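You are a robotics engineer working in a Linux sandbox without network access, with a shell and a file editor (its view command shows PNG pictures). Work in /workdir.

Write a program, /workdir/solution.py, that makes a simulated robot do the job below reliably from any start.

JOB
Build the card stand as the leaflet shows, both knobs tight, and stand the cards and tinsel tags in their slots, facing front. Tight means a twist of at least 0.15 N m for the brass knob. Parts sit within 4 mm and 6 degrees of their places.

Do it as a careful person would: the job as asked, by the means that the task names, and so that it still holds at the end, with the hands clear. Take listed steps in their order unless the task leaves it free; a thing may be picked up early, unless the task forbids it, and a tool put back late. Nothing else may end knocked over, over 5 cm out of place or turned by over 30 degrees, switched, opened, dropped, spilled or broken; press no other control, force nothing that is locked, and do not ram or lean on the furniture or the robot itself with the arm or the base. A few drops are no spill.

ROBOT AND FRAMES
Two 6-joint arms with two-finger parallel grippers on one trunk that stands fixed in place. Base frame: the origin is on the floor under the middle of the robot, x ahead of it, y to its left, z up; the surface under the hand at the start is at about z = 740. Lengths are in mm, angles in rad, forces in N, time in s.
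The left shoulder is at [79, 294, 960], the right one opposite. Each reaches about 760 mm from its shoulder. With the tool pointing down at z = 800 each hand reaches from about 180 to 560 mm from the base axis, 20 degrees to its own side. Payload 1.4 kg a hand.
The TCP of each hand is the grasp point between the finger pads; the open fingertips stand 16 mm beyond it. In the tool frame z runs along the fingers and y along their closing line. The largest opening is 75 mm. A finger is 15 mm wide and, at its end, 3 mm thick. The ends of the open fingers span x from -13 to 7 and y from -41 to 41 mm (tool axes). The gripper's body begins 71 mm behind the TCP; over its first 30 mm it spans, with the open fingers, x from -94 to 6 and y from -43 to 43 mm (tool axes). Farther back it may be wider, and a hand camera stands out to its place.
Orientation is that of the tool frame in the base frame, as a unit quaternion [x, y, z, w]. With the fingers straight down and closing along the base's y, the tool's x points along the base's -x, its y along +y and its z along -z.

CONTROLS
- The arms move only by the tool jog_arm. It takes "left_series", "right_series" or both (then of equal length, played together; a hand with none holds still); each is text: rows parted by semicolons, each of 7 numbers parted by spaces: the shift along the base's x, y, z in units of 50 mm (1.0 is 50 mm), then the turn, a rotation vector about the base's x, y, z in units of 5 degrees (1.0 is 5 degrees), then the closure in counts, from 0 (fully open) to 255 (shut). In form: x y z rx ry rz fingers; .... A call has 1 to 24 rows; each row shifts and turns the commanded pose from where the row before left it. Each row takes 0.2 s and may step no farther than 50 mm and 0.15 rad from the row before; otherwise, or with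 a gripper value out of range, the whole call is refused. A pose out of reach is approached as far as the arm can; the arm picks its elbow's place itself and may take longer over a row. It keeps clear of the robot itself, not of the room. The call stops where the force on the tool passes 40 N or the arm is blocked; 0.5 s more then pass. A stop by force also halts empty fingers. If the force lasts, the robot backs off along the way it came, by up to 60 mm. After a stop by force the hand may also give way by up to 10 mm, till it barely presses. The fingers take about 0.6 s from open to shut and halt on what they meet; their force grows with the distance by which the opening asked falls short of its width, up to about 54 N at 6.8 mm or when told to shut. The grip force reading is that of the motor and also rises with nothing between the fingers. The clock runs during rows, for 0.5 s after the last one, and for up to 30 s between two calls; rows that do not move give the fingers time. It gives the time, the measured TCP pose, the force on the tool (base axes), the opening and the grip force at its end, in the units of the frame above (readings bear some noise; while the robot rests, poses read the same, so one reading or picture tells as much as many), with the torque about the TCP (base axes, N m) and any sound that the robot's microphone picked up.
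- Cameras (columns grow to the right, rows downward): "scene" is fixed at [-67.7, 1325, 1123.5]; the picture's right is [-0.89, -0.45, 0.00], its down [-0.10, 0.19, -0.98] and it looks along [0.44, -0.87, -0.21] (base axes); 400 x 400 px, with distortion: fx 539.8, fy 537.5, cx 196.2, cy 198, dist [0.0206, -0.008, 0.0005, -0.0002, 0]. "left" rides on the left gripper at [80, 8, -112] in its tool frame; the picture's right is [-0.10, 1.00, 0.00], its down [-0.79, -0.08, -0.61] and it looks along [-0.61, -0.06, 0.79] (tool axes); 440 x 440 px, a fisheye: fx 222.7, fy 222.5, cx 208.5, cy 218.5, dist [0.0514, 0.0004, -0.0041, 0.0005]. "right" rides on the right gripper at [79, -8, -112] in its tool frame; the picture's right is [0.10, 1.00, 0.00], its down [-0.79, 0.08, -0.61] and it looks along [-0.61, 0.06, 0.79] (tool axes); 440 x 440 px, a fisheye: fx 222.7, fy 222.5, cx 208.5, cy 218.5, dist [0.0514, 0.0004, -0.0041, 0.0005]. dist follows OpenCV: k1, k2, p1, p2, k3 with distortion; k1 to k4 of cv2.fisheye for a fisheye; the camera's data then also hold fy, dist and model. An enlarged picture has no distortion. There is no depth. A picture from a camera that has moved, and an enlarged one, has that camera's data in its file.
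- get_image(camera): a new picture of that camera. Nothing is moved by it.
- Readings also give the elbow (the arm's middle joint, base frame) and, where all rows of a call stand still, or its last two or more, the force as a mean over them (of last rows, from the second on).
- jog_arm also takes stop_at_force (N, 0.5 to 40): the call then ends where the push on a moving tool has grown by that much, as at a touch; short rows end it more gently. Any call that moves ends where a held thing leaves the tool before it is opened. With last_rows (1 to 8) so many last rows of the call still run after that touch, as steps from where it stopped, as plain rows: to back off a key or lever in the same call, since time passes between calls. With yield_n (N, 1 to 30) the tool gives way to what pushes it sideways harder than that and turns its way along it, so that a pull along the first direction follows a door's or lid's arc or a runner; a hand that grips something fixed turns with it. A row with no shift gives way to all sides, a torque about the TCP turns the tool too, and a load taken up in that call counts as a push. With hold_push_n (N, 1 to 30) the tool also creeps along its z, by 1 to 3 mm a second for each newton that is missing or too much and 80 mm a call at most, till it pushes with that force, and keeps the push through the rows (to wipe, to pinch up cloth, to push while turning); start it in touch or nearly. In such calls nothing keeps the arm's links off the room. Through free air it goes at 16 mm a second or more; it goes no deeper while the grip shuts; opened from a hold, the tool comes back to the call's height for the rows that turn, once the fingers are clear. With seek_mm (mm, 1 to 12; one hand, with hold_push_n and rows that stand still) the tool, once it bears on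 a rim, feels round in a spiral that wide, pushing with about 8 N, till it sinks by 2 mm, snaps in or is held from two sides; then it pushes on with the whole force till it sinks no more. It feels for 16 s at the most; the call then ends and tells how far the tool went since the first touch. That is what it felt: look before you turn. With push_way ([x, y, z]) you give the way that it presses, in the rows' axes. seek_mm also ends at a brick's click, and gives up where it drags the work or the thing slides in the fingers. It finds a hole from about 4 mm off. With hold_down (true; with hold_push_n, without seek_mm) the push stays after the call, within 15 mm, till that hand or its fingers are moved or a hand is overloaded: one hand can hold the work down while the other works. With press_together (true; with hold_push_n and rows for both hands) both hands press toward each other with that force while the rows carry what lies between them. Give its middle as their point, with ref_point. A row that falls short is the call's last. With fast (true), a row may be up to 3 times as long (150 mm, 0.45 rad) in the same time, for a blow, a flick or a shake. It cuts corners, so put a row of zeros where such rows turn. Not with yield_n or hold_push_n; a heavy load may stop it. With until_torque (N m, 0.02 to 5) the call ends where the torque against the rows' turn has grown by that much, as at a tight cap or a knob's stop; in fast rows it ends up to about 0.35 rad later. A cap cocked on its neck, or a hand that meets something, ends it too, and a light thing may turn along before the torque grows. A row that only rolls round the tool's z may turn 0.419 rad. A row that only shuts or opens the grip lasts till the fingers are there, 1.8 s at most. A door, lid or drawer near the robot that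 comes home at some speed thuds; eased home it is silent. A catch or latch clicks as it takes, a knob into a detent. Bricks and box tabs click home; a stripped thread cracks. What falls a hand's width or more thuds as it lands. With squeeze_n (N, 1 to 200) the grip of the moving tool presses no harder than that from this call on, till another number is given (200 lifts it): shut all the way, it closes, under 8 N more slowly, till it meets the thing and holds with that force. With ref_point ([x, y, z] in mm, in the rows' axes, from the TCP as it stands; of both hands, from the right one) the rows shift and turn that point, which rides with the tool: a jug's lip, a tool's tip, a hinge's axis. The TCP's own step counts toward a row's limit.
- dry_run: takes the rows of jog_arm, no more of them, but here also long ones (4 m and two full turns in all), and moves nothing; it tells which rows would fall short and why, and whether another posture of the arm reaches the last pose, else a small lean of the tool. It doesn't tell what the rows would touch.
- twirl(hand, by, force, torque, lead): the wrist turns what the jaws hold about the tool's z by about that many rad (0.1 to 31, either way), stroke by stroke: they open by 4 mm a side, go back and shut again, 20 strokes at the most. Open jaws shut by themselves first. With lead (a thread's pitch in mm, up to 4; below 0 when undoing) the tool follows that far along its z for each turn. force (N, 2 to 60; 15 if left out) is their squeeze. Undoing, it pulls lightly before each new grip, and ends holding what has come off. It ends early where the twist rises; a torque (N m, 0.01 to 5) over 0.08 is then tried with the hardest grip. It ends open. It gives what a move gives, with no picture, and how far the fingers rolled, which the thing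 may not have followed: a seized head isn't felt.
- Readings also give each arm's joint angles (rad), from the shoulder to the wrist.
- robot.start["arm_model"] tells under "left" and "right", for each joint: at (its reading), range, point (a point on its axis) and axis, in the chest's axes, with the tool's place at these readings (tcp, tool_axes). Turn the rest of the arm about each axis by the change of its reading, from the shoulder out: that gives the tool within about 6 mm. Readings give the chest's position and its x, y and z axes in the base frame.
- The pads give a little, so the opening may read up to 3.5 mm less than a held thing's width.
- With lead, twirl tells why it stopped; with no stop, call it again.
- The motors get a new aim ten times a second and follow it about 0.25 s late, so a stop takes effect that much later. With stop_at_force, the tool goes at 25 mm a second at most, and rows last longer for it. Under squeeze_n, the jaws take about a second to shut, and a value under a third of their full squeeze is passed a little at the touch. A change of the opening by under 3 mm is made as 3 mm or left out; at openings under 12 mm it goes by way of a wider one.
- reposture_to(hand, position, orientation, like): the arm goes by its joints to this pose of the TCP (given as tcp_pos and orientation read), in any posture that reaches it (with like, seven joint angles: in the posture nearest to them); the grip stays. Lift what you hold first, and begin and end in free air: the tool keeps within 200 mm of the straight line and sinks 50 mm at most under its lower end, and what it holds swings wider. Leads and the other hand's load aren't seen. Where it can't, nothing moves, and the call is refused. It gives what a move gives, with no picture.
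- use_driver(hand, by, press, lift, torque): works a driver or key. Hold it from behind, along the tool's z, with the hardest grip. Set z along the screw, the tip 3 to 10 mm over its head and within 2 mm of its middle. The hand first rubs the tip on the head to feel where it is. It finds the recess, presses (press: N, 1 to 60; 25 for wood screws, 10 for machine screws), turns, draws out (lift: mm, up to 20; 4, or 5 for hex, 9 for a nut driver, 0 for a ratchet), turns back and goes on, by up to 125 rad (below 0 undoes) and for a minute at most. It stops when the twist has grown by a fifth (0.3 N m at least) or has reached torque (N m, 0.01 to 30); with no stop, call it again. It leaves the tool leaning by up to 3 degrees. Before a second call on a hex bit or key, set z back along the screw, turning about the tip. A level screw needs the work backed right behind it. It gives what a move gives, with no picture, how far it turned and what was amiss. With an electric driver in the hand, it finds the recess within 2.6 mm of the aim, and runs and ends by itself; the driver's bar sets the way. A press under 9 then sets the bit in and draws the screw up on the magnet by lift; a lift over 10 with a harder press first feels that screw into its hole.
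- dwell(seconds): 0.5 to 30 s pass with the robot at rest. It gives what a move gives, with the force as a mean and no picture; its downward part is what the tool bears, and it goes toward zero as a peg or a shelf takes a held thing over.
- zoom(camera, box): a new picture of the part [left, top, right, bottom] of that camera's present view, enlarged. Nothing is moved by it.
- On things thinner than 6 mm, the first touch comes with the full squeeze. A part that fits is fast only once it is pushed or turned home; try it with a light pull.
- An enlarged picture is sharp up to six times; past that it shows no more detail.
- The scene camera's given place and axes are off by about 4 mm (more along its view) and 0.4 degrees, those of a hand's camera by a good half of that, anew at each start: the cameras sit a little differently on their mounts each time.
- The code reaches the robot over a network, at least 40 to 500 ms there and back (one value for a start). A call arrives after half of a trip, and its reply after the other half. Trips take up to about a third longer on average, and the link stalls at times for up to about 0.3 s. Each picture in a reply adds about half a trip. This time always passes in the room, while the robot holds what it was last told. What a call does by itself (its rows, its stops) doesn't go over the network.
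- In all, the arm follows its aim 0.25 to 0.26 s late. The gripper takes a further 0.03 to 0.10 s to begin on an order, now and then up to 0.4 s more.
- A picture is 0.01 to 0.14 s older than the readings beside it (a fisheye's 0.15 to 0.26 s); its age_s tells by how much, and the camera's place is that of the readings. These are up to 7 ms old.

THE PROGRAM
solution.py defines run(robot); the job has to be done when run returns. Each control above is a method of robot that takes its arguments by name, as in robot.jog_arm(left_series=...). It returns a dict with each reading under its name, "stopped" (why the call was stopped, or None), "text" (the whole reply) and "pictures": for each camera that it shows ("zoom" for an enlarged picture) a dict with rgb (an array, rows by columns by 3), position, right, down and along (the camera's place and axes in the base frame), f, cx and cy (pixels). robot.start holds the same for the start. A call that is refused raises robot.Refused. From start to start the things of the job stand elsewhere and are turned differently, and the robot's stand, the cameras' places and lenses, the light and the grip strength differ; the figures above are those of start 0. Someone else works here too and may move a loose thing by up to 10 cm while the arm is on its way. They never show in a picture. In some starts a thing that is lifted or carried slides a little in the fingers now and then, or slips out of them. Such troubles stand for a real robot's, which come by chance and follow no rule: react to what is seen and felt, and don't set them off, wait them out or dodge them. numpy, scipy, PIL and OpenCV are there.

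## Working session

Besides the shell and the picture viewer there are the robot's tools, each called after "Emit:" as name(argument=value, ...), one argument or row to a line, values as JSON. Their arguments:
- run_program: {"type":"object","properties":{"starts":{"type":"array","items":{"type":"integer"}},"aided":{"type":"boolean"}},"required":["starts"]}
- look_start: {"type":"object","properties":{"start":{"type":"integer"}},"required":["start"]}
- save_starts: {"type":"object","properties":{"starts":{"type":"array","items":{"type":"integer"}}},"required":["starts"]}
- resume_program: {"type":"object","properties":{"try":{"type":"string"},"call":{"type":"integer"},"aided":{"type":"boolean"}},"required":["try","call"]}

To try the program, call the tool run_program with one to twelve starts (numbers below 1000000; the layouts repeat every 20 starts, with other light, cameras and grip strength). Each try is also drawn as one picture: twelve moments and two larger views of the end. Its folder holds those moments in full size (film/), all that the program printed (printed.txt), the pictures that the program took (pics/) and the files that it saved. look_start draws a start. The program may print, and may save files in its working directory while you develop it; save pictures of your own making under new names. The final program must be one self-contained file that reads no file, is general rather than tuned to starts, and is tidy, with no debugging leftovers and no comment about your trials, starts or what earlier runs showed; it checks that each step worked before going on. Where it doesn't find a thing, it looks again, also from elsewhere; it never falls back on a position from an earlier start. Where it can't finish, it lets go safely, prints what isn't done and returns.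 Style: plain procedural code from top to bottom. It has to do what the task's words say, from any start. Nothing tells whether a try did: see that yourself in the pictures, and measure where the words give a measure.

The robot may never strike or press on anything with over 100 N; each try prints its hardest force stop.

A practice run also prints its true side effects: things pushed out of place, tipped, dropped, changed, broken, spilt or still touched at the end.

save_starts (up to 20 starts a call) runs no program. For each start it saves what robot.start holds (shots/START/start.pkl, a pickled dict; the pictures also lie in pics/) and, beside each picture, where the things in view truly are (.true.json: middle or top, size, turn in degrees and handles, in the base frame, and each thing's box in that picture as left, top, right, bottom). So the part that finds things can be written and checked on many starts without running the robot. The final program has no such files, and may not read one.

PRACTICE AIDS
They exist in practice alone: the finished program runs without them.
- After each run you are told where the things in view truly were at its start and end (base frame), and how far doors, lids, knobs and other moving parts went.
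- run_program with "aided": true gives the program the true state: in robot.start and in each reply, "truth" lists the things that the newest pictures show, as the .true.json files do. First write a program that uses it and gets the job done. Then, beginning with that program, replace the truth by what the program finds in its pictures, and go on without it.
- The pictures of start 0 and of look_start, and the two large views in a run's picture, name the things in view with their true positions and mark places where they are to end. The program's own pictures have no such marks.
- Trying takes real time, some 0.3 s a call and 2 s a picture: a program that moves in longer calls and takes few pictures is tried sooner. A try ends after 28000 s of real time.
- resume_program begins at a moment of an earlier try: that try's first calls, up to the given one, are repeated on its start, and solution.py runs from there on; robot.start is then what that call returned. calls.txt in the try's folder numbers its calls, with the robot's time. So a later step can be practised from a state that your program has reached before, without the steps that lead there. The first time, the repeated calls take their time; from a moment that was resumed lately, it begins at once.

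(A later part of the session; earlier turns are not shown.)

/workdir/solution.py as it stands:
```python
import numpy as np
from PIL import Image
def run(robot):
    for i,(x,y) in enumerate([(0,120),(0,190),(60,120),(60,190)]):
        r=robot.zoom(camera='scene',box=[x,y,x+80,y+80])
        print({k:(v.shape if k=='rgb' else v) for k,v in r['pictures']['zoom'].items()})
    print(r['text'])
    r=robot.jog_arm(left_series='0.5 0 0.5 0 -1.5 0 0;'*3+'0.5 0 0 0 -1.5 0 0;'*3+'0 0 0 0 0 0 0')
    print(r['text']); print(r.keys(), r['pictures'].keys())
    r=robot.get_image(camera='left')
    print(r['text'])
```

Emit:
run_program(
  starts=[14],
  aided=true,
)

```text
start 14: the program ran to its end; ended at 5 s after 6 calls; force stops 0; side effects: none; picture: runs/003_start14/film.png
truly, at the start (base frame, mm): stand base middle [596.0, -41.0, 768.0], turned -93.0 degrees; stepped side middle [393.0, -436.0, 804.0], turned -89.0 degrees; stepped side middle [473.0, -435.0, 804.0], turned -89.0 degrees; red rail middle [539.0, 252.0, 770.0], turned 2.0 degrees; green rail middle [519.0, 386.0, 765.0], turned 21.0 degrees; blue rail middle [541.0, 200.0, 770.0], turned 2.0 degrees; post middle [375.0, 15.0, 753.0], turned 95.0 degrees; post middle [419.0, 19.0, 753.0], turned 95.0 degrees; top bar middle [537.0, 304.0, 767.0], turned 2.0 degrees; tinsel tag middle [412.0, -312.0, 795.0], turned -89.0 degrees; tinsel tag middle [455.0, -312.0, 795.0], turned -89.0 degrees; tinsel tag middle [541.0, -311.0, 795.0], turned -89.0 degrees; tinsel tag middle [626.0, -310.0, 795.0], turned -89.0 degrees; tinsel tag middle [369.0, -313.0, 795.0], turned -89.0 degrees; tinsel tag middle [498.0, -312.0, 795.0], turned -89.0 degrees; tinsel tag middle [584.0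, -311.0, 795.0], turned -89.0 degrees
truly, at the end (base frame, mm): stand base middle [596.0, -41.0, 768.0], turned -93.0 degrees; stepped side middle [393.0, -436.0, 804.0], turned -89.0 degrees; stepped side middle [473.0, -435.0, 804.0], turned -89.0 degrees; red rail middle [539.0, 252.0, 770.0], turned 2.0 degrees; green rail middle [519.0, 386.0, 765.0], turned 21.0 degrees; blue rail middle [541.0, 200.0, 770.0], turned 2.0 degrees; post middle [375.0, 15.0, 753.0], turned 95.0 degrees; post middle [419.0, 19.0, 753.0], turned 95.0 degrees; top bar middle [537.0, 304.0, 767.0], turned 2.0 degrees; tinsel tag middle [412.0, -312.0, 795.0], turned -89.0 degrees; tinsel tag middle [455.0, -312.0, 795.0], turned -89.0 degrees; tinsel tag middle [541.0, -311.0, 795.0], turned -89.0 degrees; tinsel tag middle [626.0, -310.0, 795.0], turned -89.0 degrees; tinsel tag middle [369.0, -313.0, 795.0], turned -89.0 degrees; tinsel tag middle [498.0, -312.0, 795.0], turned -89.0 degrees; tinsel tag middle [584.0, -311.0, 795.0], turned -89.0 degrees
{'position': array([   4.5, 1184.4, 1184.6]), 'right': array([-0.8765, -0.4813,  0.    ]), 'down': array([-0.1259,  0.2294, -0.9652]), 'along': array([ 0.4646, -0.846 , -0.2617]), 'f': 2543.5, 'cx': 976.5, 'cy': 390.1, 'age_s': 0.039, 'rgb': (400, 400, 3)}
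{'position': array([   4.5, 1184.4, 1184.6]), 'right': array([-0.8765, -0.4813,  0.    ]), 'down': array([-0.1259,  0.2294, -0.9652]), 'along': array([ 0.4646, -0.846 , -0.2617]), 'f': 2543.5, 'cx': 976.5, 'cy': 40.1, 'age_s': 0.031, 'rgb': (400, 400, 3)}
{'position': array([   4.5, 1184.4, 1184.6]), 'right': array([-0.8765, -0.4813,  0.    ]), 'down': array([-0.1259,  0.2294, -0.9652]), 'along': array([ 0.4646, -0.846 , -0.2617]), 'f': 2543.5, 'cx': 678.8, 'cy': 390.1, 'age_s': 0.04, 'rgb': (400, 400, 3)}
{'position': array([   4.5, 1184.4, 1184.6]), 'right': array([-0.8765, -0.4813,  0.    ]), 'down': array([-0.1259,  0.2294, -0.9652]), 'along': array([ 0.4646, -0.846 , -0.2617]), 'f': 2540.8, 'cx': 678.0, 'cy': 40.1, 'age_s': 0.026, 'rgb': (400, 400, 3)}
4.98 times; it has an f, cx and cy of its own
time_s: 4.1
left_tcp_pos: [471.6, 81.2, 1037.6]
left_orientation: [0.0, 0.926, 0.0, 0.379]
left_contact_force: [2.3, -2.3, 1.3]
left_wrist_torque: [-0.01, 0.06, -0.02]
left_width: 74.9
left_grip_force: 0.0
left_joint angles: [0.59, 0.29, 0.0, 1.398, 0.768, 1.97, 0.445]
left_elbow: [139.0, 246.9, 1213.0]
right_tcp_pos: [253.9, -476.2, 1025.4]
right_orientation: [0.001, 1.0, -0.004, 0.003]
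right_contact_force: [-0.3, 0.2, -0.8]
right_wrist_torque: [-0.02, -0.01, -0.03]
right_width: 74.9
right_grip_force: 0.1
right_joint angles: [-0.635, 0.096, 0.0, 1.543, 1.492, 1.574, -0.634]
right_elbow: [96.0, -326.9, 1223.0]
left joints allow a turn about the tool's z of: [2.618, -1.571]
chest position: [-0.1, -0.1, 960.2]
chest axes: [[1.0, 0.0, 0.0], [0.0, 1.0, 0.0], [0.0, 0.0, 1.0]]
dict_keys(['stopped', 'text', 'time_s', 'left_tcp_pos', 'left_orientation', 'left_contact_force', 'left_wrist_torque', 'left_width', 'left_grip_force', 'left_joint angles', 'left_elbow', 'right_tcp_pos', 'right_orientation', 'right_contact_force', 'right_wrist_torque', 'right_width', 'right_grip_force', 'right_joint angles', 'right_elbow', "left joints allow a turn about the tool's z of", 'chest position', 'chest axes', 'truth', 'pictures']) dict_keys([])
taken
```

```bash
cd /workdir; ls -R runs/003_start14; cat runs/003_start14/calls.txt; python3 -c "
from PIL import Image
import glob
f=sorted(glob.glob('runs/003_start14/pics/*.png'));print(f)
f=[x for x in f if '000_' not in x]
W=Image.new('RGB',(1320,880))
for i,x in enumerate(f): W.paste(Image.open(x),((i//2)*440,(i%2)*440))
W.save('pics/a.png')
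"
```

```text
runs/003_start14:
calls.txt
film
film.png
pics
printed.txt
solution.py

runs/003_start14/film:
00_0s.png
01_0s.png
02_0s.png
03_0s.png
04_0s.png
05_0s.png
06_5s.png
07_5s.png
08_5s.png
09_5s.png
10_5s.png
11_5s.png

runs/003_start14/pics:
000_left.json
000_left.png
000_right.json
000_right.png
000_scene.json
000_scene.png
001_zoom.json
001_zoom.png
002_zoom.json
002_zoom.png
003_zoom.json
003_zoom.png
004_zoom.json
004_zoom.png
006_left.json
006_left.png
1 0.2 s zoom
2 0.7 s zoom
3 1.1 s zoom
4 1.7 s zoom
5 4.1 s jog_arm
6 4.5 s get_image
['runs/003_start14/pics/000_left.png', 'runs/003_start14/pics/000_right.png', 'runs/003_start14/pics/000_scene.png', 'runs/003_start14/pics/001_zoom.png', 'runs/003_start14/pics/002_zoom.png', 'runs/003_start14/pics/003_zoom.png', 'runs/003_start14/pics/004_zoom.png', 'runs/003_start14/pics/006_left.png']
```

View /workdir/pics/a.png

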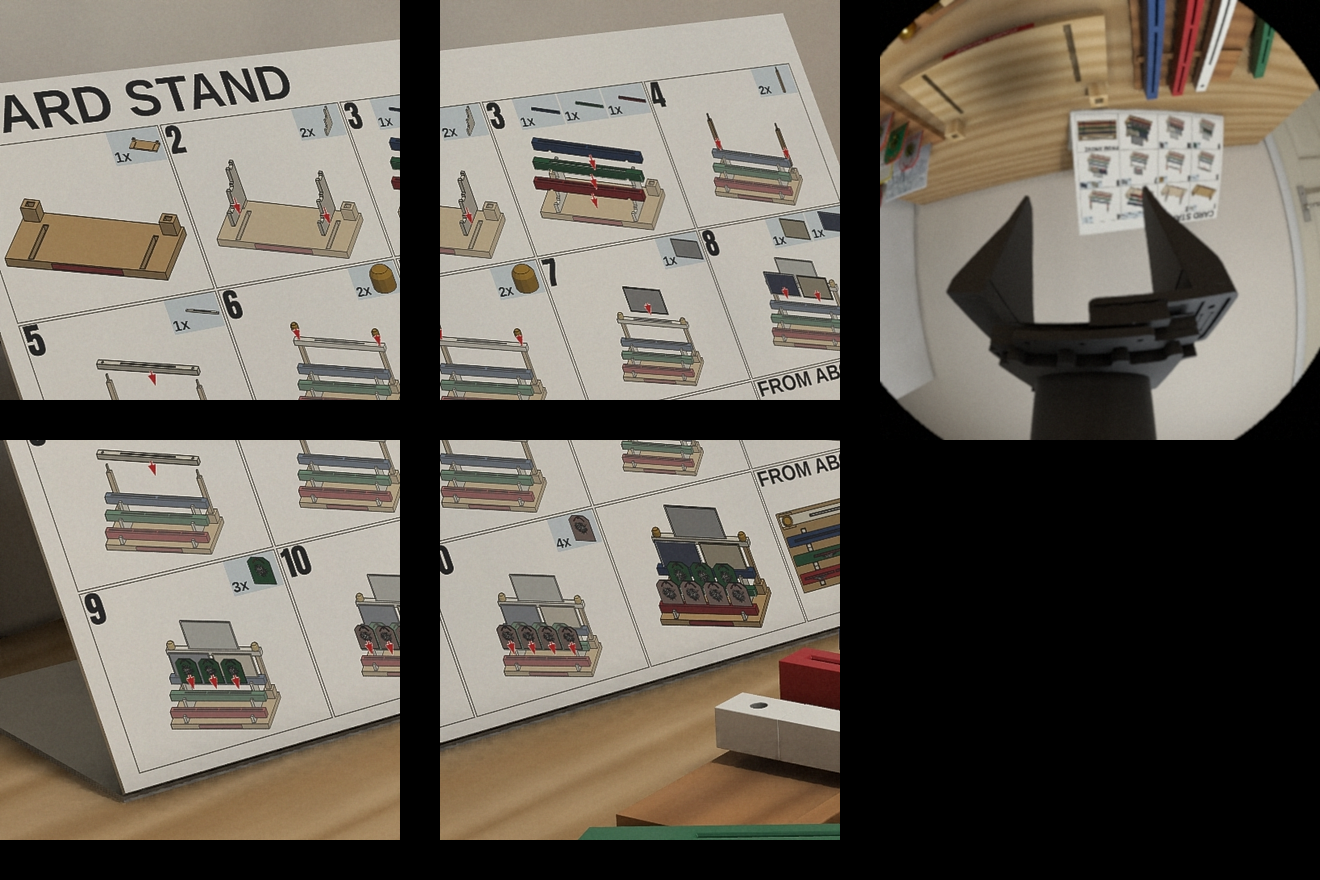

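View /workdir/runs/003_start14/film.png

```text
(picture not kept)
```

```bash
mkdir -p /workdir/dev && cd /workdir/dev && cat > lib0.py <<'E'
import numpy as np, cv2, time, pickle, os
from scipy.spatial.transform import Rotation as Rot

def rv(v): return Rot.from_rotvec(v).as_matrix()
def Rx(d): return rv([np.radians(d),0,0])
def Ry(d): return rv([0,np.radians(d),0])
def Rz(d): return rv([0,0,np.radians(d)])
DOWN=np.diag([-1.,1,-1])
def tool(yaw=0,pitch=0,head=0):
    # yaw about own axis, then leaning forward by pitch toward heading head
    return Rz(head)@Ry(-pitch)@Rz(-head)@Rz(yaw)@DOWN
class G: pass
def init(robot):
    G.robot=robot; G.r=robot.start; G.grip={'left':0,'right':0}; G.log=[]
def pose(h):
    return np.array(G.r[h+'_tcp_pos'],float),Rot.from_quat(G.r[h+'_orientation']).as_matrix()
def rows(h,dp,dr,n,g=None):
    g=G.grip[h] if g is None else g
    return [' '.join('%.5f'%v for v in list(np.array(dp)/n/50)+list(np.degrees(dr)/n/5))+' %d'%g]*n
def jog(h,rs,**k):
    G.r=G.robot.jog_arm(**{h+'_series':';'.join(rs)},**k); return G.r
def goto(h,p,R=None,step=35,**k):
    p0,R0=pose(h)
    dp=np.array(p,float)-p0; dr=np.zeros(3) if R is None else Rot.from_matrix(R@R0.T).as_rotvec()
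    n=int(max(1,np.ceil(np.linalg.norm(dp)/step),np.ceil(np.linalg.norm(dr)/0.13)))
    rs=rows(h,dp,dr,n)
    while rs:
        jog(h,rs[:24],**k); rs=rs[24:]
    p1,R1=pose(h)
    print(h,'goto',np.round(p),'err',np.round(p1-p,1),'' if R is None else np.round(np.degrees(Rot.from_matrix(R1@R.T).as_rotvec()),1),G.r['stopped'],G.r[h+'_contact_force'])
def shot(h,name,box=None):
    r=G.robot.get_image(camera=h) if box is None else G.robot.zoom(camera=h,box=box)
    p=r['pictures'][h if box is None else 'zoom']
    G.log.append((name,h,box,p,{k:v for k,v in G.r.items() if k not in('pictures','text')},r.get('truth')))
    return p
def save():
    pickle.dump(G.log,open('log.pkl','wb'))
E
cat > e1.py <<'E'
def run(robot):
    init(robot)
    T={t['name']:t for t in robot.start['truth']}
    b=np.array(T['stand base']['centre'])
    goto('left',[520,300,1000],tool(0,50))
    shot('left','leaf')
    for x in (130,190,250,310):
        for y in (90,150,210):
            shot('left','leaf',[x,y,x+74,y+74])
    save()
E
cat lib0.py e1.py > ../solution.py
```

```text
(no output)
```

Emit:
run_program(
  starts=[5],
  aided=true,
)

```text
start 5: the program ran to its end; ended at 11 s after 14 calls; force stops 0; side effects: none; picture: runs/004_start5/film.png
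truly, at the start (base frame, mm): stand base middle [424.0, 97.0, 768.0], turned -89.0 degrees; stepped side middle [232.0, -286.0, 804.0], turned -91.0 degrees; stepped side middle [312.0, -288.0, 804.0], turned -91.0 degrees; red rail middle [364.0, 405.0, 770.0], turned 2.0 degrees; green rail middle [360.0, 509.0, 770.0], turned 2.0 degrees; blue rail middle [366.0, 353.0, 770.0], turned 2.0 degrees; post middle [233.0, 131.0, 753.0], turned 84.0 degrees; post middle [277.0, 126.0, 753.0], turned 84.0 degrees; top bar middle [362.0, 457.0, 767.0], turned 2.0 degrees; tinsel tag middle [254.0, -164.0, 795.0], turned -91.0 degrees; tinsel tag middle [297.0, -164.0, 795.0], turned -91.0 degrees; tinsel tag middle [383.0, -166.0, 795.0], turned -91.0 degrees; tinsel tag middle [469.0, -167.0, 795.0], turned -91.0 degrees; tinsel tag middle [211.0, -163.0, 795.0], turned -91.0 degrees; tinsel tag middle [340.0, -165.0, 795.0], turned -91.0 degrees; tinsel tag middle [426.0, -166.0, 795.0], turned -91.0 degrees
truly, at the end (base frame, mm): stand base middle [424.0, 97.0, 768.0], turned -89.0 degrees; stepped side middle [232.0, -286.0, 804.0], turned -91.0 degrees; stepped side middle [312.0, -288.0, 804.0], turned -91.0 degrees; red rail middle [364.0, 405.0, 770.0], turned 2.0 degrees; green rail middle [360.0, 509.0, 770.0], turned 2.0 degrees; blue rail middle [366.0, 353.0, 770.0], turned 2.0 degrees; post middle [233.0, 131.0, 753.0], turned 84.0 degrees; post middle [277.0, 126.0, 753.0], turned 84.0 degrees; top bar middle [362.0, 457.0, 767.0], turned 2.0 degrees; tinsel tag middle [254.0, -164.0, 795.0], turned -91.0 degrees; tinsel tag middle [297.0, -164.0, 795.0], turned -91.0 degrees; tinsel tag middle [383.0, -166.0, 795.0], turned -91.0 degrees;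 tinsel tag middle [469.0, -167.0, 795.0], turned -91.0 degrees; tinsel tag middle [211.0, -163.0, 795.0], turned -91.0 degrees; tinsel tag middle [340.0, -165.0, 795.0], turned -91.0 degrees; tinsel tag middle [426.0, -166.0, 795.0], turned -91.0 degrees
left goto [ 520  300 1000] err [-0.1 -0.2  6.7] [-0.  -0.2  0.4] None [-0.5, -0.3, 1.1]
```

```bash
cd /workdir; cat > dev/mont.py <<'E'
import sys,glob
from PIL import Image, ImageDraw
# usage: mont.py run cols [rot] [ids...]
run=sorted(glob.glob(f'/workdir/runs/{sys.argv[1]}*'))[0]; cols=int(sys.argv[2]); rot=int(sys.argv[3])
f=[x for x in sorted(glob.glob(run+'/pics/*.png')) if '/000_' not in x]
if len(sys.argv)>4:
    ids=[]
    for a in sys.argv[4:]:
        if ':' in a: u,v=a.split(':'); ids+=list(range(int(u),min(int(v),len(f))))
        else: ids.append(int(a))
    f=[f[i] for i in ids]
W=Image.new('RGB',(440*cols,440*((len(f)+cols-1)//cols)))
for i,x in enumerate(f):
    im=Image.open(x).rotate(rot); ImageDraw.Draw(im).text((3,3),x.split('/')[-1],fill=(255,255,0))
    W.paste(im,((i%cols)*440,(i//cols)*440))
W.save('/workdir/pics/a.png')
E
ls runs/004_start5; python3 dev/mont.py 004 4 180 12 9 6 3 11 8 5 2 10 7 4 1 0
```

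```text
calls.txt
film
film.png
log.pkl
pics
printed.txt
solution.py
```

View /workdir/pics/a.png

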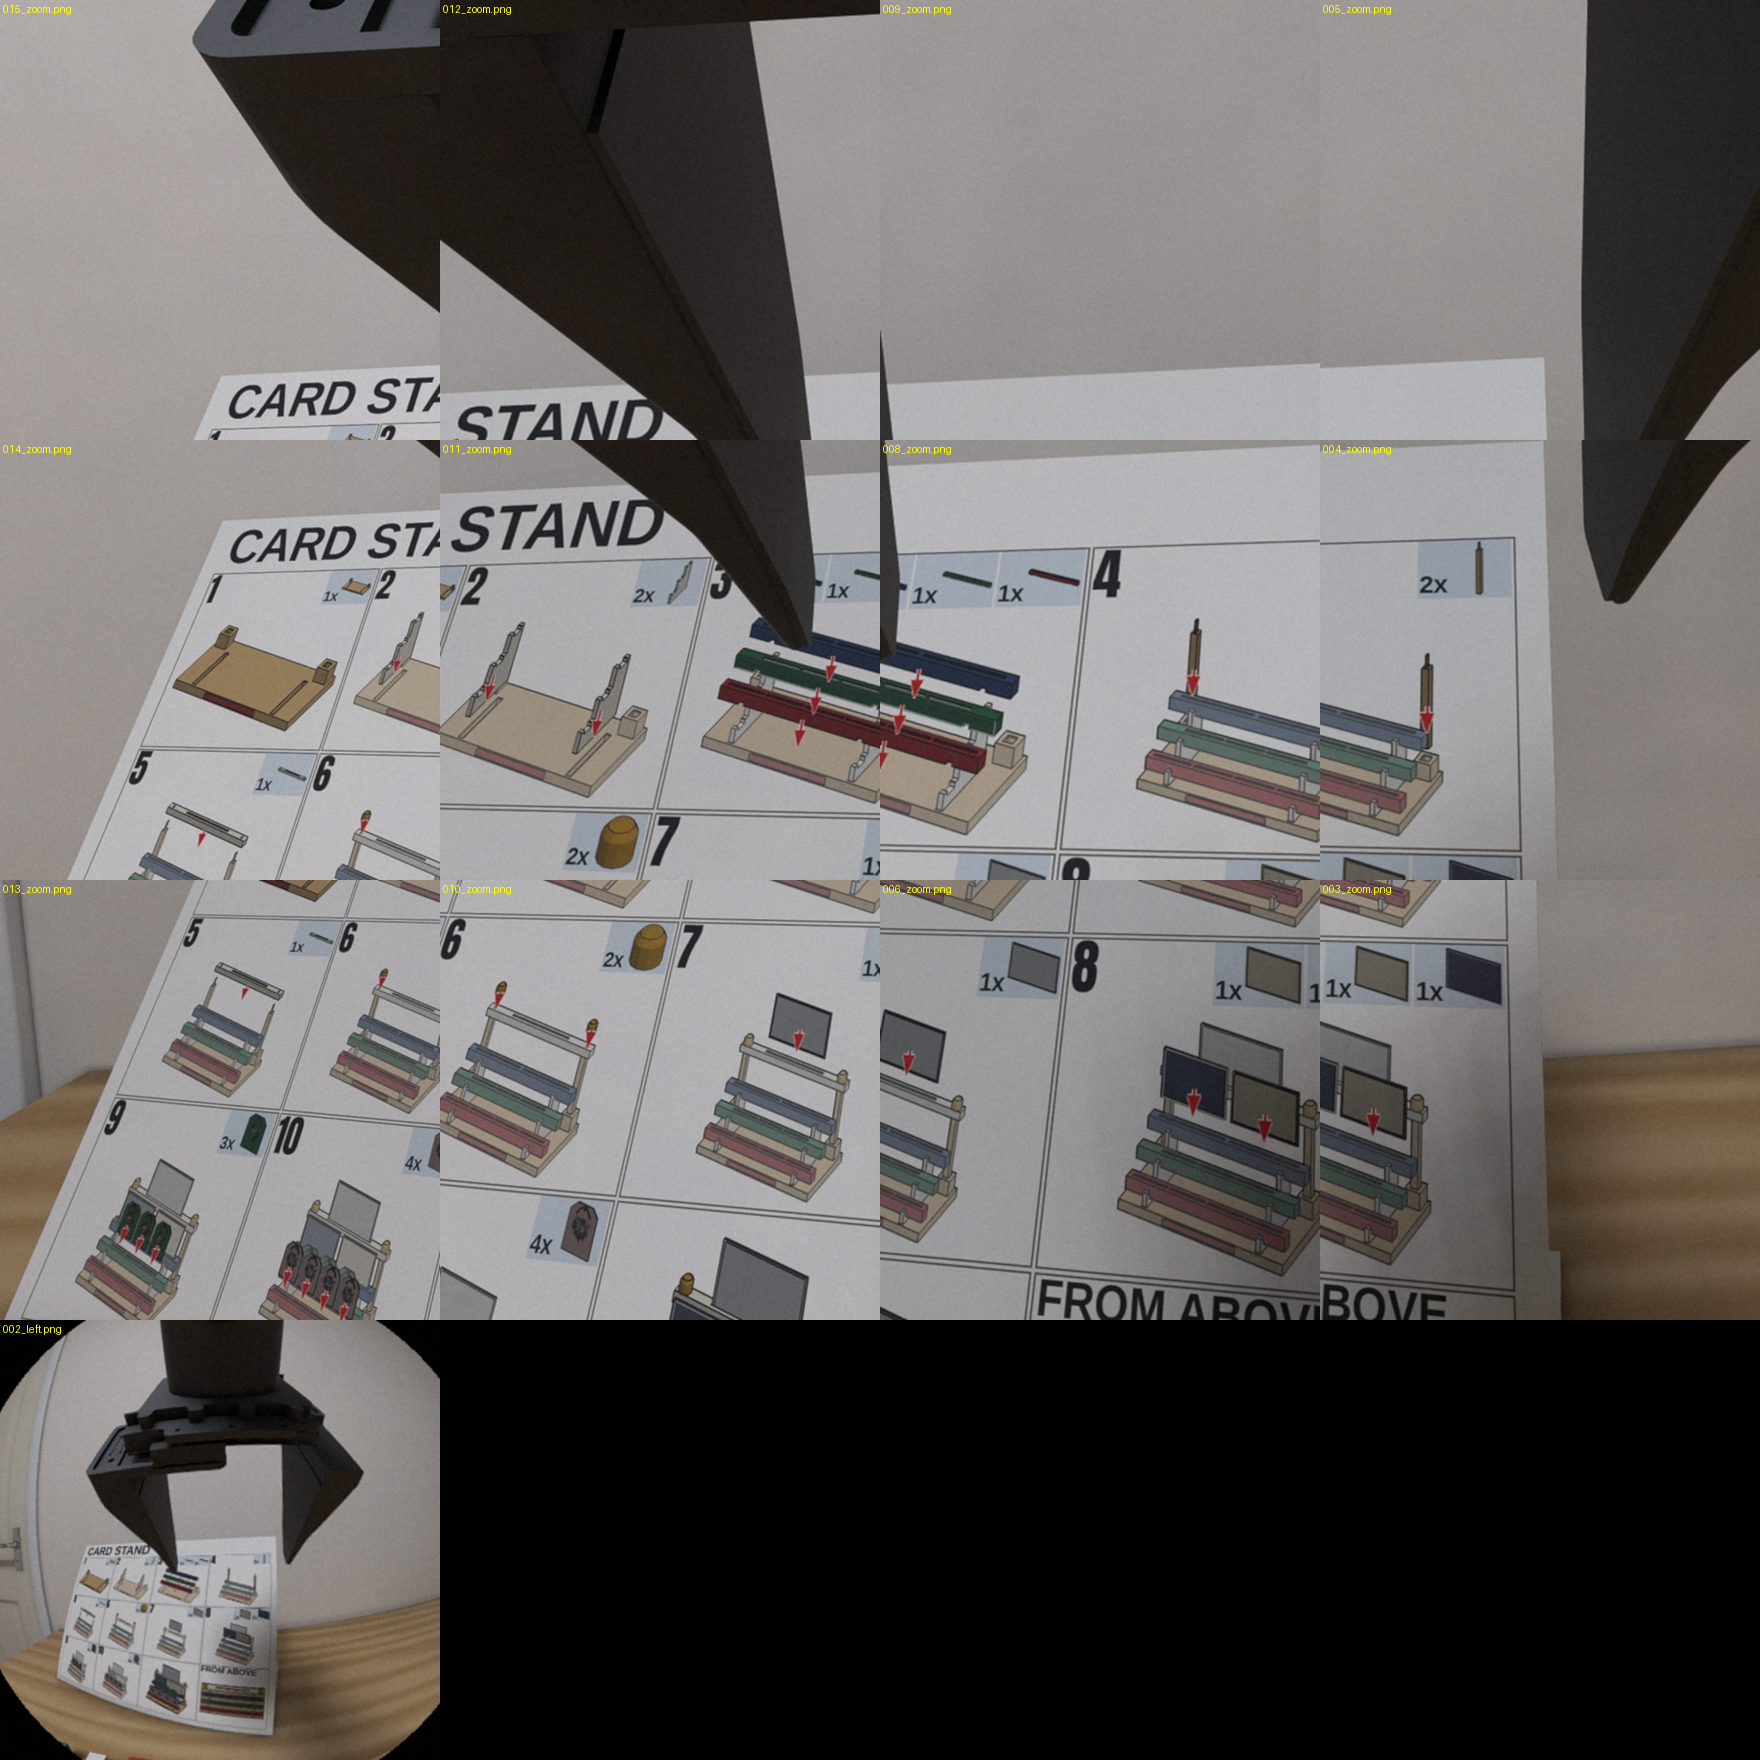

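```bash
cd /workdir/dev && cat >> lib0.py <<'E'
def project(p,P):
    d=np.atleast_2d(P)-p['position']
    c=np.stack([d@p['right'],d@p['down'],d@p['along']],1)
    if p.get('model')=='fisheye':
        r=np.hypot(c[:,0],c[:,1]); t=np.arctan2(r,c[:,2]); k=p['dist']
        s=t*(1+k[0]*t**2+k[1]*t**4+k[2]*t**6+k[3]*t**8)/np.maximum(r,1e-9)
    else: s=1/c[:,2]
    return np.stack([p['cx']+p['f']*c[:,0]*s,p['cy']+p.get('fy',p['f'])*c[:,1]*s],1)
def zoom_at(h,name,full,P,w=74):
    u,v=project(full,P)[0]
    n=full['rgb'].shape[0]
    u=int(np.clip(u-w/2,0,n-w)); v=int(np.clip(v-w/2,0,n-w))
    return shot(h,name,[u,v,u+w,v+w])
E
cat > e1.py <<'E'
def run(robot):
    init(robot)
    T={t['name']:t for t in robot.start['truth']}
    b=np.array(T['stand base']['centre'])
    goto('right',[300,-240,960],tool(0,0))
    f=shot('right','rack')
    for P in ([232,-286,810],[312,-288,810],[392,-288,810],[470,-288,810],[211,-163,800],[297,-163,800],[420,-163,800]):
        zoom_at('right','rack',f,P,130)
    goto('right',[230,-240,960],tool(0,25))
    f=shot('right','rack')
    for P in ([232,-286,810],[392,-288,810],[211,-163,800]):
        zoom_at('right','rack',f,P,130)
    goto('left',[400,100,900],tool(0,0))
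    f=shot('left','base')
    for P in ([424,-30,770],[424,220,770],[255,20,760],[255,220,760]):
        zoom_at('left','base',f,P,130)
    goto('left',[420,430,900],tool(0,0))
    f=shot('left','rails')
    for P in ([260,380,770],[260,480,770],[420,380,770],[420,480,770]):
        zoom_at('left','rails',f,P,150)
    save()
E
cat lib0.py e1.py > ../solution.py
```

```text
(no output)
```

Emit:
run_program(
  starts=[5],
  aided=true,
)

```text
start 5: the program ran to its end; ended at 24 s after 26 calls; force stops 0; side effects: none; picture: runs/005_start5/film.png
truly, at the start (base frame, mm): stand base middle [424.0, 97.0, 768.0], turned -89.0 degrees; stepped side middle [232.0, -286.0, 804.0], turned -91.0 degrees; stepped side middle [312.0, -288.0, 804.0], turned -91.0 degrees; red rail middle [364.0, 405.0, 770.0], turned 2.0 degrees; green rail middle [360.0, 509.0, 770.0], turned 2.0 degrees; blue rail middle [366.0, 353.0, 770.0], turned 2.0 degrees; post middle [233.0, 131.0, 753.0], turned 84.0 degrees; post middle [277.0, 126.0, 753.0], turned 84.0 degrees; top bar middle [362.0, 457.0, 767.0], turned 2.0 degrees; tinsel tag middle [254.0, -164.0, 795.0], turned -91.0 degrees; tinsel tag middle [297.0, -164.0, 795.0], turned -91.0 degrees; tinsel tag middle [383.0, -166.0, 795.0], turned -91.0 degrees; tinsel tag middle [469.0, -167.0, 795.0], turned -91.0 degrees; tinsel tag middle [211.0, -163.0, 795.0], turned -91.0 degrees; tinsel tag middle [340.0, -165.0, 795.0], turned -91.0 degrees; tinsel tag middle [426.0, -166.0, 795.0], turned -91.0 degrees
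truly, at the end (base frame, mm): stand base middle [424.0, 97.0, 768.0], turned -89.0 degrees; stepped side middle [232.0, -286.0, 804.0], turned -91.0 degrees; stepped side middle [312.0, -288.0, 804.0], turned -91.0 degrees; red rail middle [364.0, 405.0, 770.0], turned 2.0 degrees; green rail middle [360.0, 509.0, 770.0], turned 2.0 degrees; blue rail middle [366.0, 353.0, 770.0], turned 2.0 degrees; post middle [233.0, 131.0, 753.0], turned 84.0 degrees; post middle [277.0, 126.0, 753.0], turned 84.0 degrees; top bar middle [362.0, 457.0, 767.0], turned 2.0 degrees; tinsel tag middle [254.0, -164.0, 795.0], turned -91.0 degrees; tinsel tag middle [297.0, -164.0, 795.0], turned -91.0 degrees; tinsel tag middle [383.0, -166.0, 795.0], turned -91.0 degrees; tinsel tag middle [469.0, -167.0, 795.0], turned -91.0 degrees; tinsel tag middle [211.0, -163.0, 795.0], turned -91.0 degrees; tinsel tag middle [340.0, -165.0, 795.0], turned -91.0 degrees; tinsel tag middle [426.0, -166.0, 795.0], turned -91.0 degrees
right goto [ 300 -240  960] err [-1.3  0.9  6.5] [ 0.2 -0.5  0.1] None [0.6, -0.8, 0.0]
right goto [ 230 -240  960] err [-0.5 -0.5 -4.8] [0.  1.2 0. ] None [1.7, -1.9, 0.9]
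left goto [400 100 900] err [-0.3  1.1  3.7] [-0.6 -0.2 -0.2] None [-4.7, 1.9, -2.6]
left goto [420 430 900] err [-2.1 -2.4 -2.2] [ 0.7 -0.2  0.2] None [-4.9, -1.8, -0.8]
```

```bash
cd /workdir; python3 dev/mont.py 005 4 180 0:12; cp pics/a.png pics/b.png;  python3 dev/mont.py 005 4 180 12:22
```

```text
(no output)
```

View /workdir/pics/b.png

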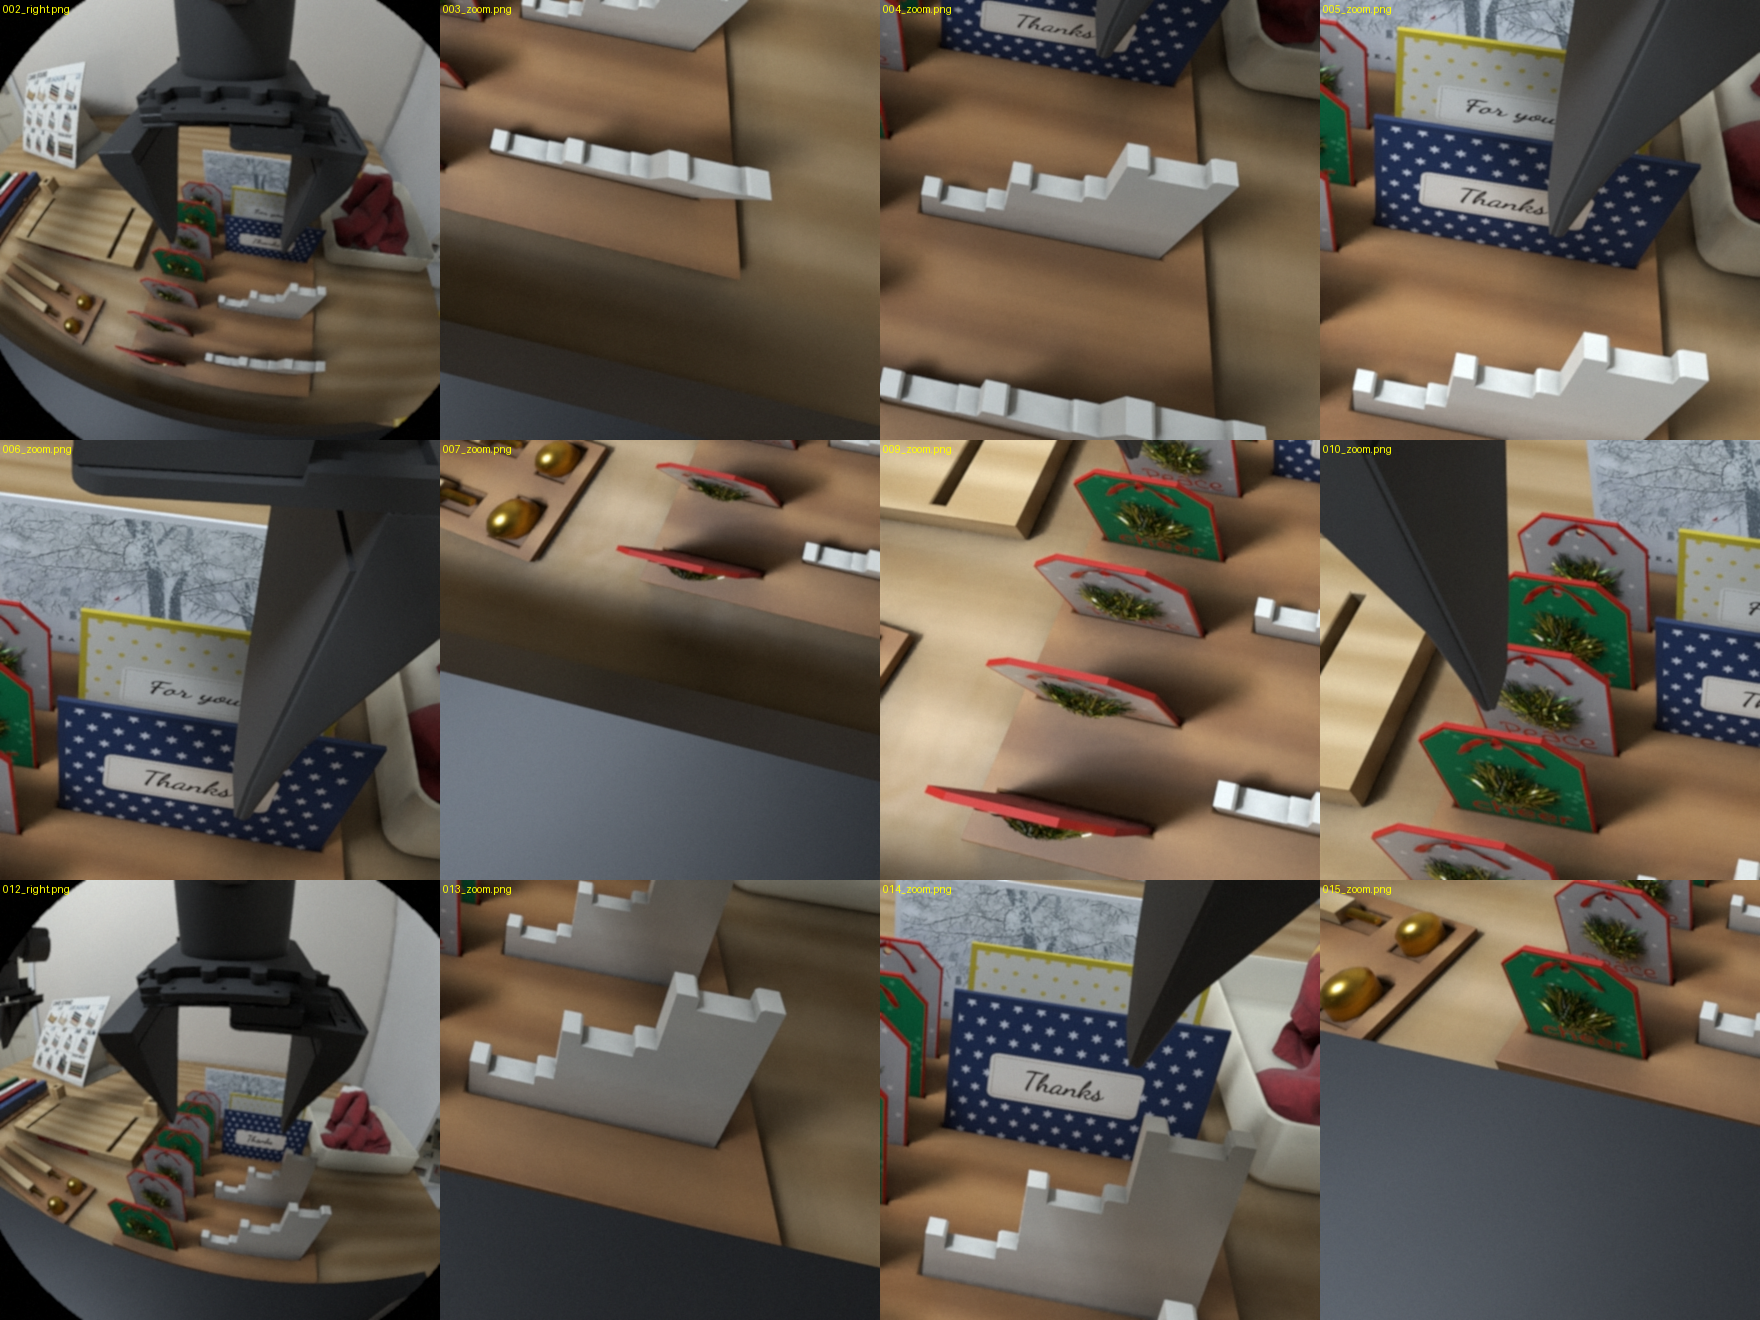

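View /workdir/pics/a.png

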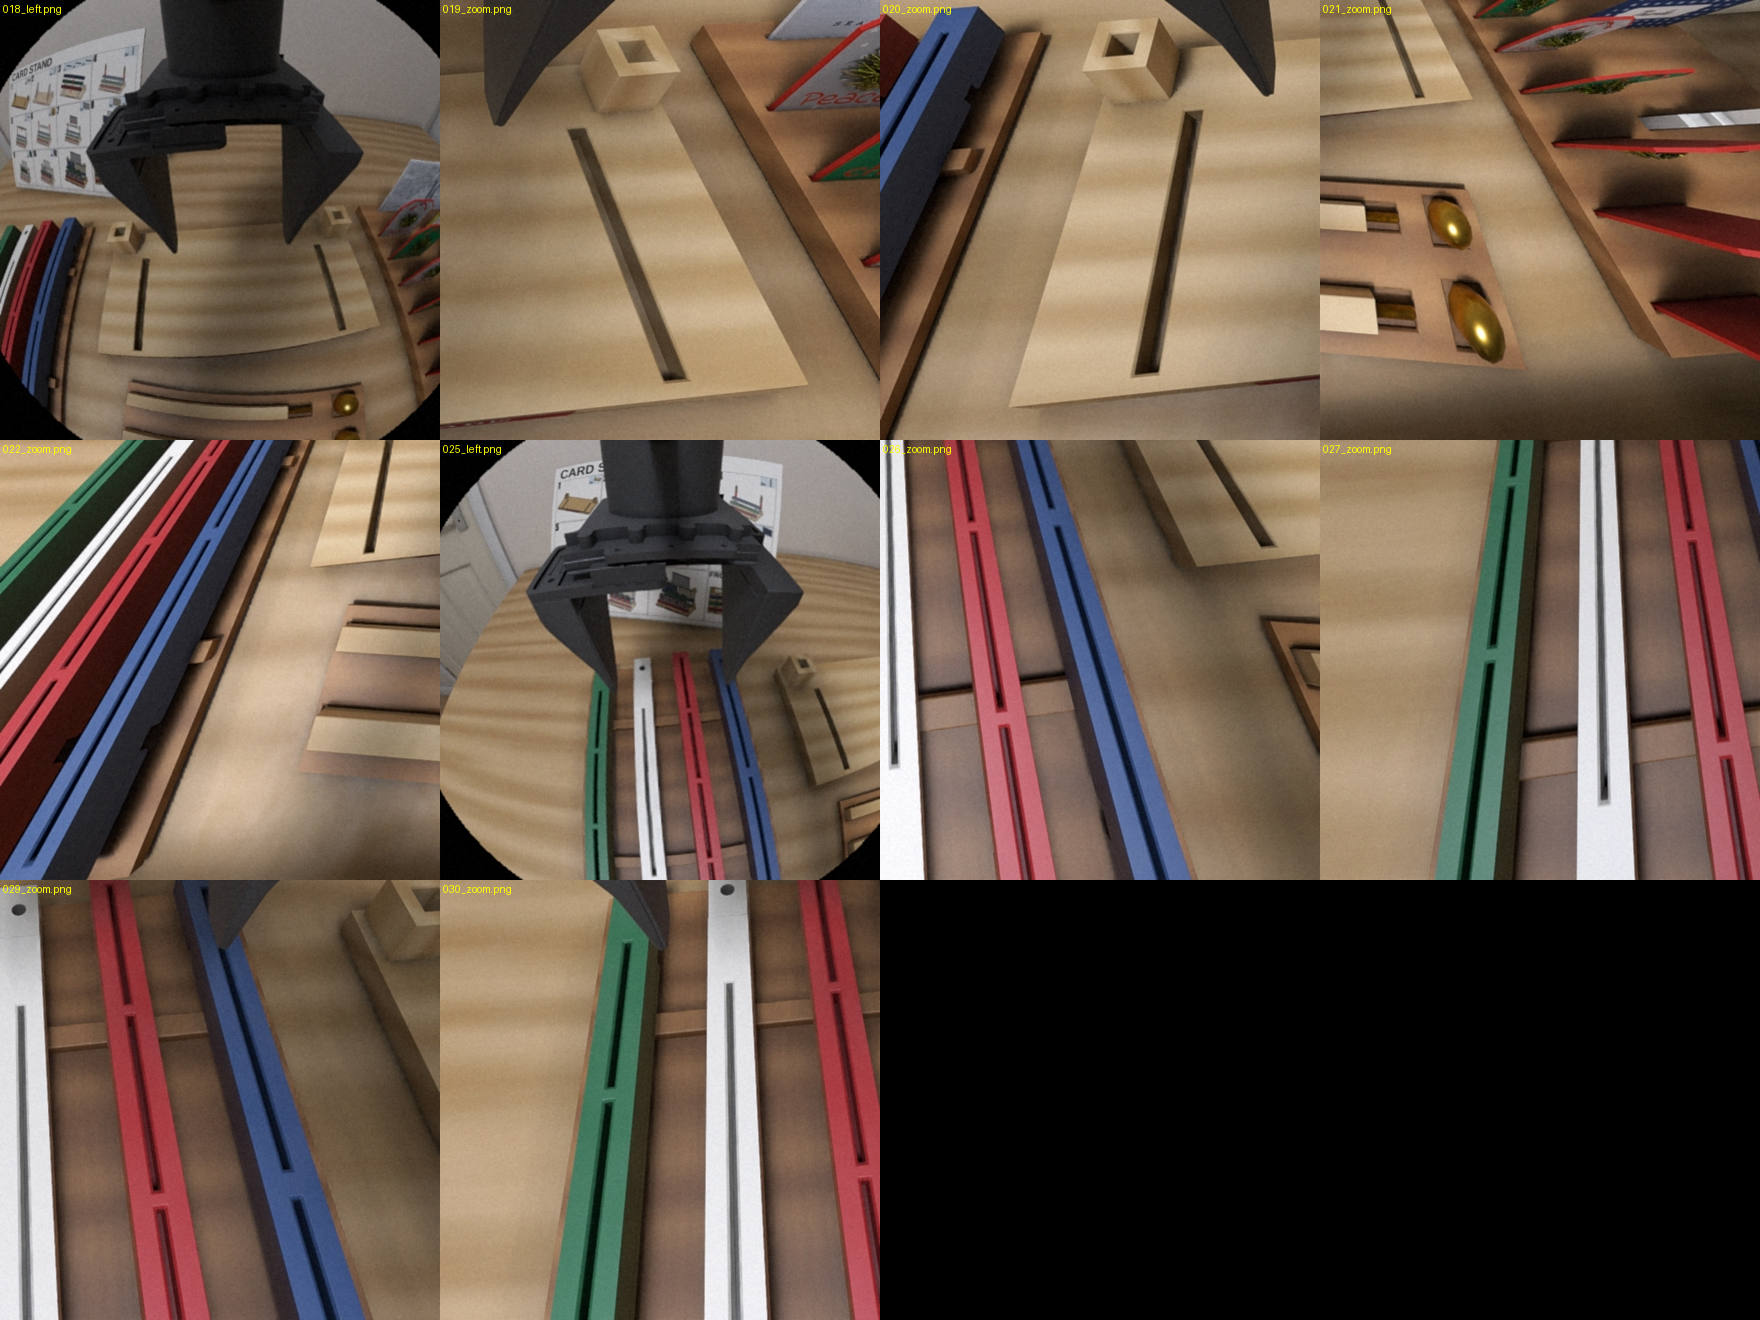

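```bash
cd /workdir/dev && cat > e1.py <<'E'
def show(h,tag):
    p,R=pose(h); print(tag,p,np.round(G.r[h+'_joint angles'],3),G.r[h+'_contact_force'],G.r[h+'_width'],G.r['time_s'],G.r['stopped'])
def run(robot):
    init(robot)
    h='left'
    G.grip[h]=255
    goto(h,[420,200,860],tool(0,0))
    show(h,'a')
    for ax in range(3):
        for s in (1,)*7+(-1,)*9:
            d=np.zeros(3); d[ax]=s*1.5
            jog(h,rows(h,d,[0,0,0],1)); show(h,'%d %+d'%(ax,s))
    print(G.r['text'])
    goto(h,[420,222,800],tool(0,0))
    shot(h,'pre')
    shot('scene','s',[130,180,230,280])
    goto(h,[420,222,755],tool(0,0),stop_at_force=10); show(h,'down')
    print(G.r['text'])
    shot(h,'in')
    shot('scene','s',[130,180,230,280])
    for i in range(8):
        jog(h,rows(h,[-12,0,0],[0,0,0],2)); show(h,'pull')
    shot(h,'post')
    jog(h,rows(h,[10,0,60],[0,0,0],2)); show(h,'up')
    shot(h,'post')
    save()
E
cat lib0.py e1.py > ../solution.py
```

```text
(no output)
```

Emit:
run_program(
  starts=[5],
  aided=true,
)

```text
start 5: the program ran to its end; ended at 79 s after 66 calls; force stops 0; side effects: none; picture: runs/006_start5/film.png
truly, at the start (base frame, mm): stand base middle [424.0, 97.0, 768.0], turned -89.0 degrees; stepped side middle [232.0, -286.0, 804.0], turned -91.0 degrees; stepped side middle [312.0, -288.0, 804.0], turned -91.0 degrees; red rail middle [364.0, 405.0, 770.0], turned 2.0 degrees; green rail middle [360.0, 509.0, 770.0], turned 2.0 degrees; blue rail middle [366.0, 353.0, 770.0], turned 2.0 degrees; post middle [233.0, 131.0, 753.0], turned 84.0 degrees; post middle [277.0, 126.0, 753.0], turned 84.0 degrees; top bar middle [362.0, 457.0, 767.0], turned 2.0 degrees; tinsel tag middle [254.0, -164.0, 795.0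], turned -91.0 degrees; tinsel tag middle [297.0, -164.0, 795.0], turned -91.0 degrees; tinsel tag middle [383.0, -166.0, 795.0], turned -91.0 degrees; tinsel tag middle [469.0, -167.0, 795.0], turned -91.0 degrees; tinsel tag middle [211.0, -163.0, 795.0], turned -91.0 degrees; tinsel tag middle [340.0, -165.0, 795.0], turned -91.0 degrees; tinsel tag middle [426.0, -166.0, 795.0], turned -91.0 degrees
truly, at the end (base frame, mm): stand base middle [423.0, 99.0, 768.0], turned -88.0 degrees; stepped side middle [232.0, -286.0, 804.0], turned -91.0 degrees; stepped side middle [312.0, -288.0, 804.0], turned -91.0 degrees; red rail middle [364.0, 405.0, 770.0], turned 2.0 degrees; green rail middle [360.0, 509.0, 770.0], turned 2.0 degrees; blue rail middle [366.0, 353.0, 770.0], turned 2.0 degrees; post middle [233.0, 131.0, 753.0], turned 84.0 degrees; post middle [277.0, 126.0, 753.0], turned 84.0 degrees; top bar middle [362.0, 457.0, 767.0], turned 2.0 degrees; tinsel tag middle [254.0, -164.0, 795.0], turned -91.0 degrees; tinsel tag middle [297.0, -164.0, 795.0], turned -91.0 degrees; tinsel tag middle [383.0, -166.0, 795.0], turned -91.0 degrees; tinsel tag middle [469.0, -167.0, 795.0], turned -91.0 degrees; tinsel tag middle [211.0, -163.0, 795.0], turned -91.0 degrees; tinsel tag middle [340.0, -165.0, 795.0], turned -91.0 degrees; tinsel tag middle [426.0, -166.0, 795.0], turned -91.0 degrees
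, 1.497, 1.025, 1.566, 0.248]
left_elbow: [228.0, 257.0, 1175.0]
right_tcp_pos: [297.5, -408.1, 998.2]
right_orientation: [0.003, 1.0, -0.004, -0.001]
right_contact_force: [0.1, -0.9, 0.0]
right_wrist_torque: [-0.02, -0.04, 0.01]
right_width: 74.9
right_grip_force: 0.1
right_joint angles: [-0.363, 0.112, 0.0, 1.635, 1.393, 1.58, -0.358]
right_elbow: [105.9, -318.0, 1221.9]
left joints allow a turn about the tool's z of: [2.443, -1.745]
chest position: [-0.0, -0.1, 960.0]
chest axes: [[1.0, 0.0, 0.0], [0.0, 1.0, 0.0], [0.0, 0.0, 1.0]]
left goto [420 222 800] err [ 1.7 -4.1  5.7] [-0.3 -0.8  0.1] None [-0.6, 0.3, 1.5]
left goto [420 222 755] err [ 4.5 -4.6  8.4] [-1.  -0.7 -0.2] None [0.4, -0.6, 5.2]
down [424.5 217.4 763.4] [0.194 0.78  0.    1.635 0.71  1.555 0.188] [0.4, -0.6, 5.2] 0.0 64.0 None
time_s: 64.0
left_tcp_pos: [424.5, 217.4, 763.4]
left_orientation: [0.002, 1.0, -0.009, 0.006]
left_contact_force: [0.4, -0.6, 5.2]
left_wrist_torque: [0.04, -0.24, 0.02]
left_width: 0.0
left_grip_force: 43.4
left_joint angles: [0.194, 0.78, 0.0, 1.635, 0.71, 1.555, 0.188]
left_elbow: [262.0, 259.7, 1147.9]
right_tcp_pos: [297.5, -408.1, 998.2]
right_orientation: [0.003, 1.0, -0.004, -0.001]
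right_contact_force: [0.4, -0.4, 0.5]
right_wrist_torque: [0.01, 0.0, 0.02]
right_width: 74.9
right_grip_force: 0.2
right_joint angles: [-0.363, 0.112, 0.0, 1.635, 1.393, 1.58, -0.358]
right_elbow: [105.9, -318.0, 1221.9]
left joints allow a turn about the tool's z of: [2.269, -1.92]
chest position: [-0.1, -0.2, 960.0]
chest axes: [[1.0, 0.0, 0.0001], [0.0, 1.0, 0.0001], [-0.0001, -0.0001, 1.0]]
pull [423.3 217.3 762.9] [0.195 0.75  0.    1.688 0.656 1.555 0.192] [3.0, -1.5, 7.8] 0.0 66.7 None
pull [421.5 215.4 763.3] [0.199 0.716 0.    1.749 0.593 1.555 0.194] [5.1, -0.6, 7.3] 0.0 68.0 None
pull [419.3 215.  763.7] [0.202 0.682 0.    1.805 0.536 1.557 0.201] [6.2, -0.6, 6.5] 0.0 69.3 None
pull [413.7 214.9 763.4] [0.208 0.649 0.    1.864 0.485 1.564 0.208] [5.4, -1.6, 7.1] 0.0 70.8 None
pull [407.4 214.7 763.5] [0.213 0.616 0.    1.923 0.438 1.566 0.211] [5.4, -1.2, 7.7] 0.0 72.1 None
pull [400.1 214.6 763.3] [0.216 0.585 0.    1.981 0.396 1.567 0.216] [6.2, -1.1, 8.2] 0.0 73.6 None
pull [391.3 214.  763.4] [0.227 0.555 0.    2.033 0.363 1.574 0.227] [5.0, -0.9, 7.9] 0.0 74.9 None
pull [380.5 213.8 763.4] [0.236 0.522 0.    2.093 0.33  1.578 0.236] [5.3, -1.2, 8.2] 0.0 76.2 None
up [328.6 223.8 801.6] [0.237 0.442 0.    2.047 0.682 1.567 0.237] [0.8, 0.6, -1.6] 0.0 78.3 None
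```

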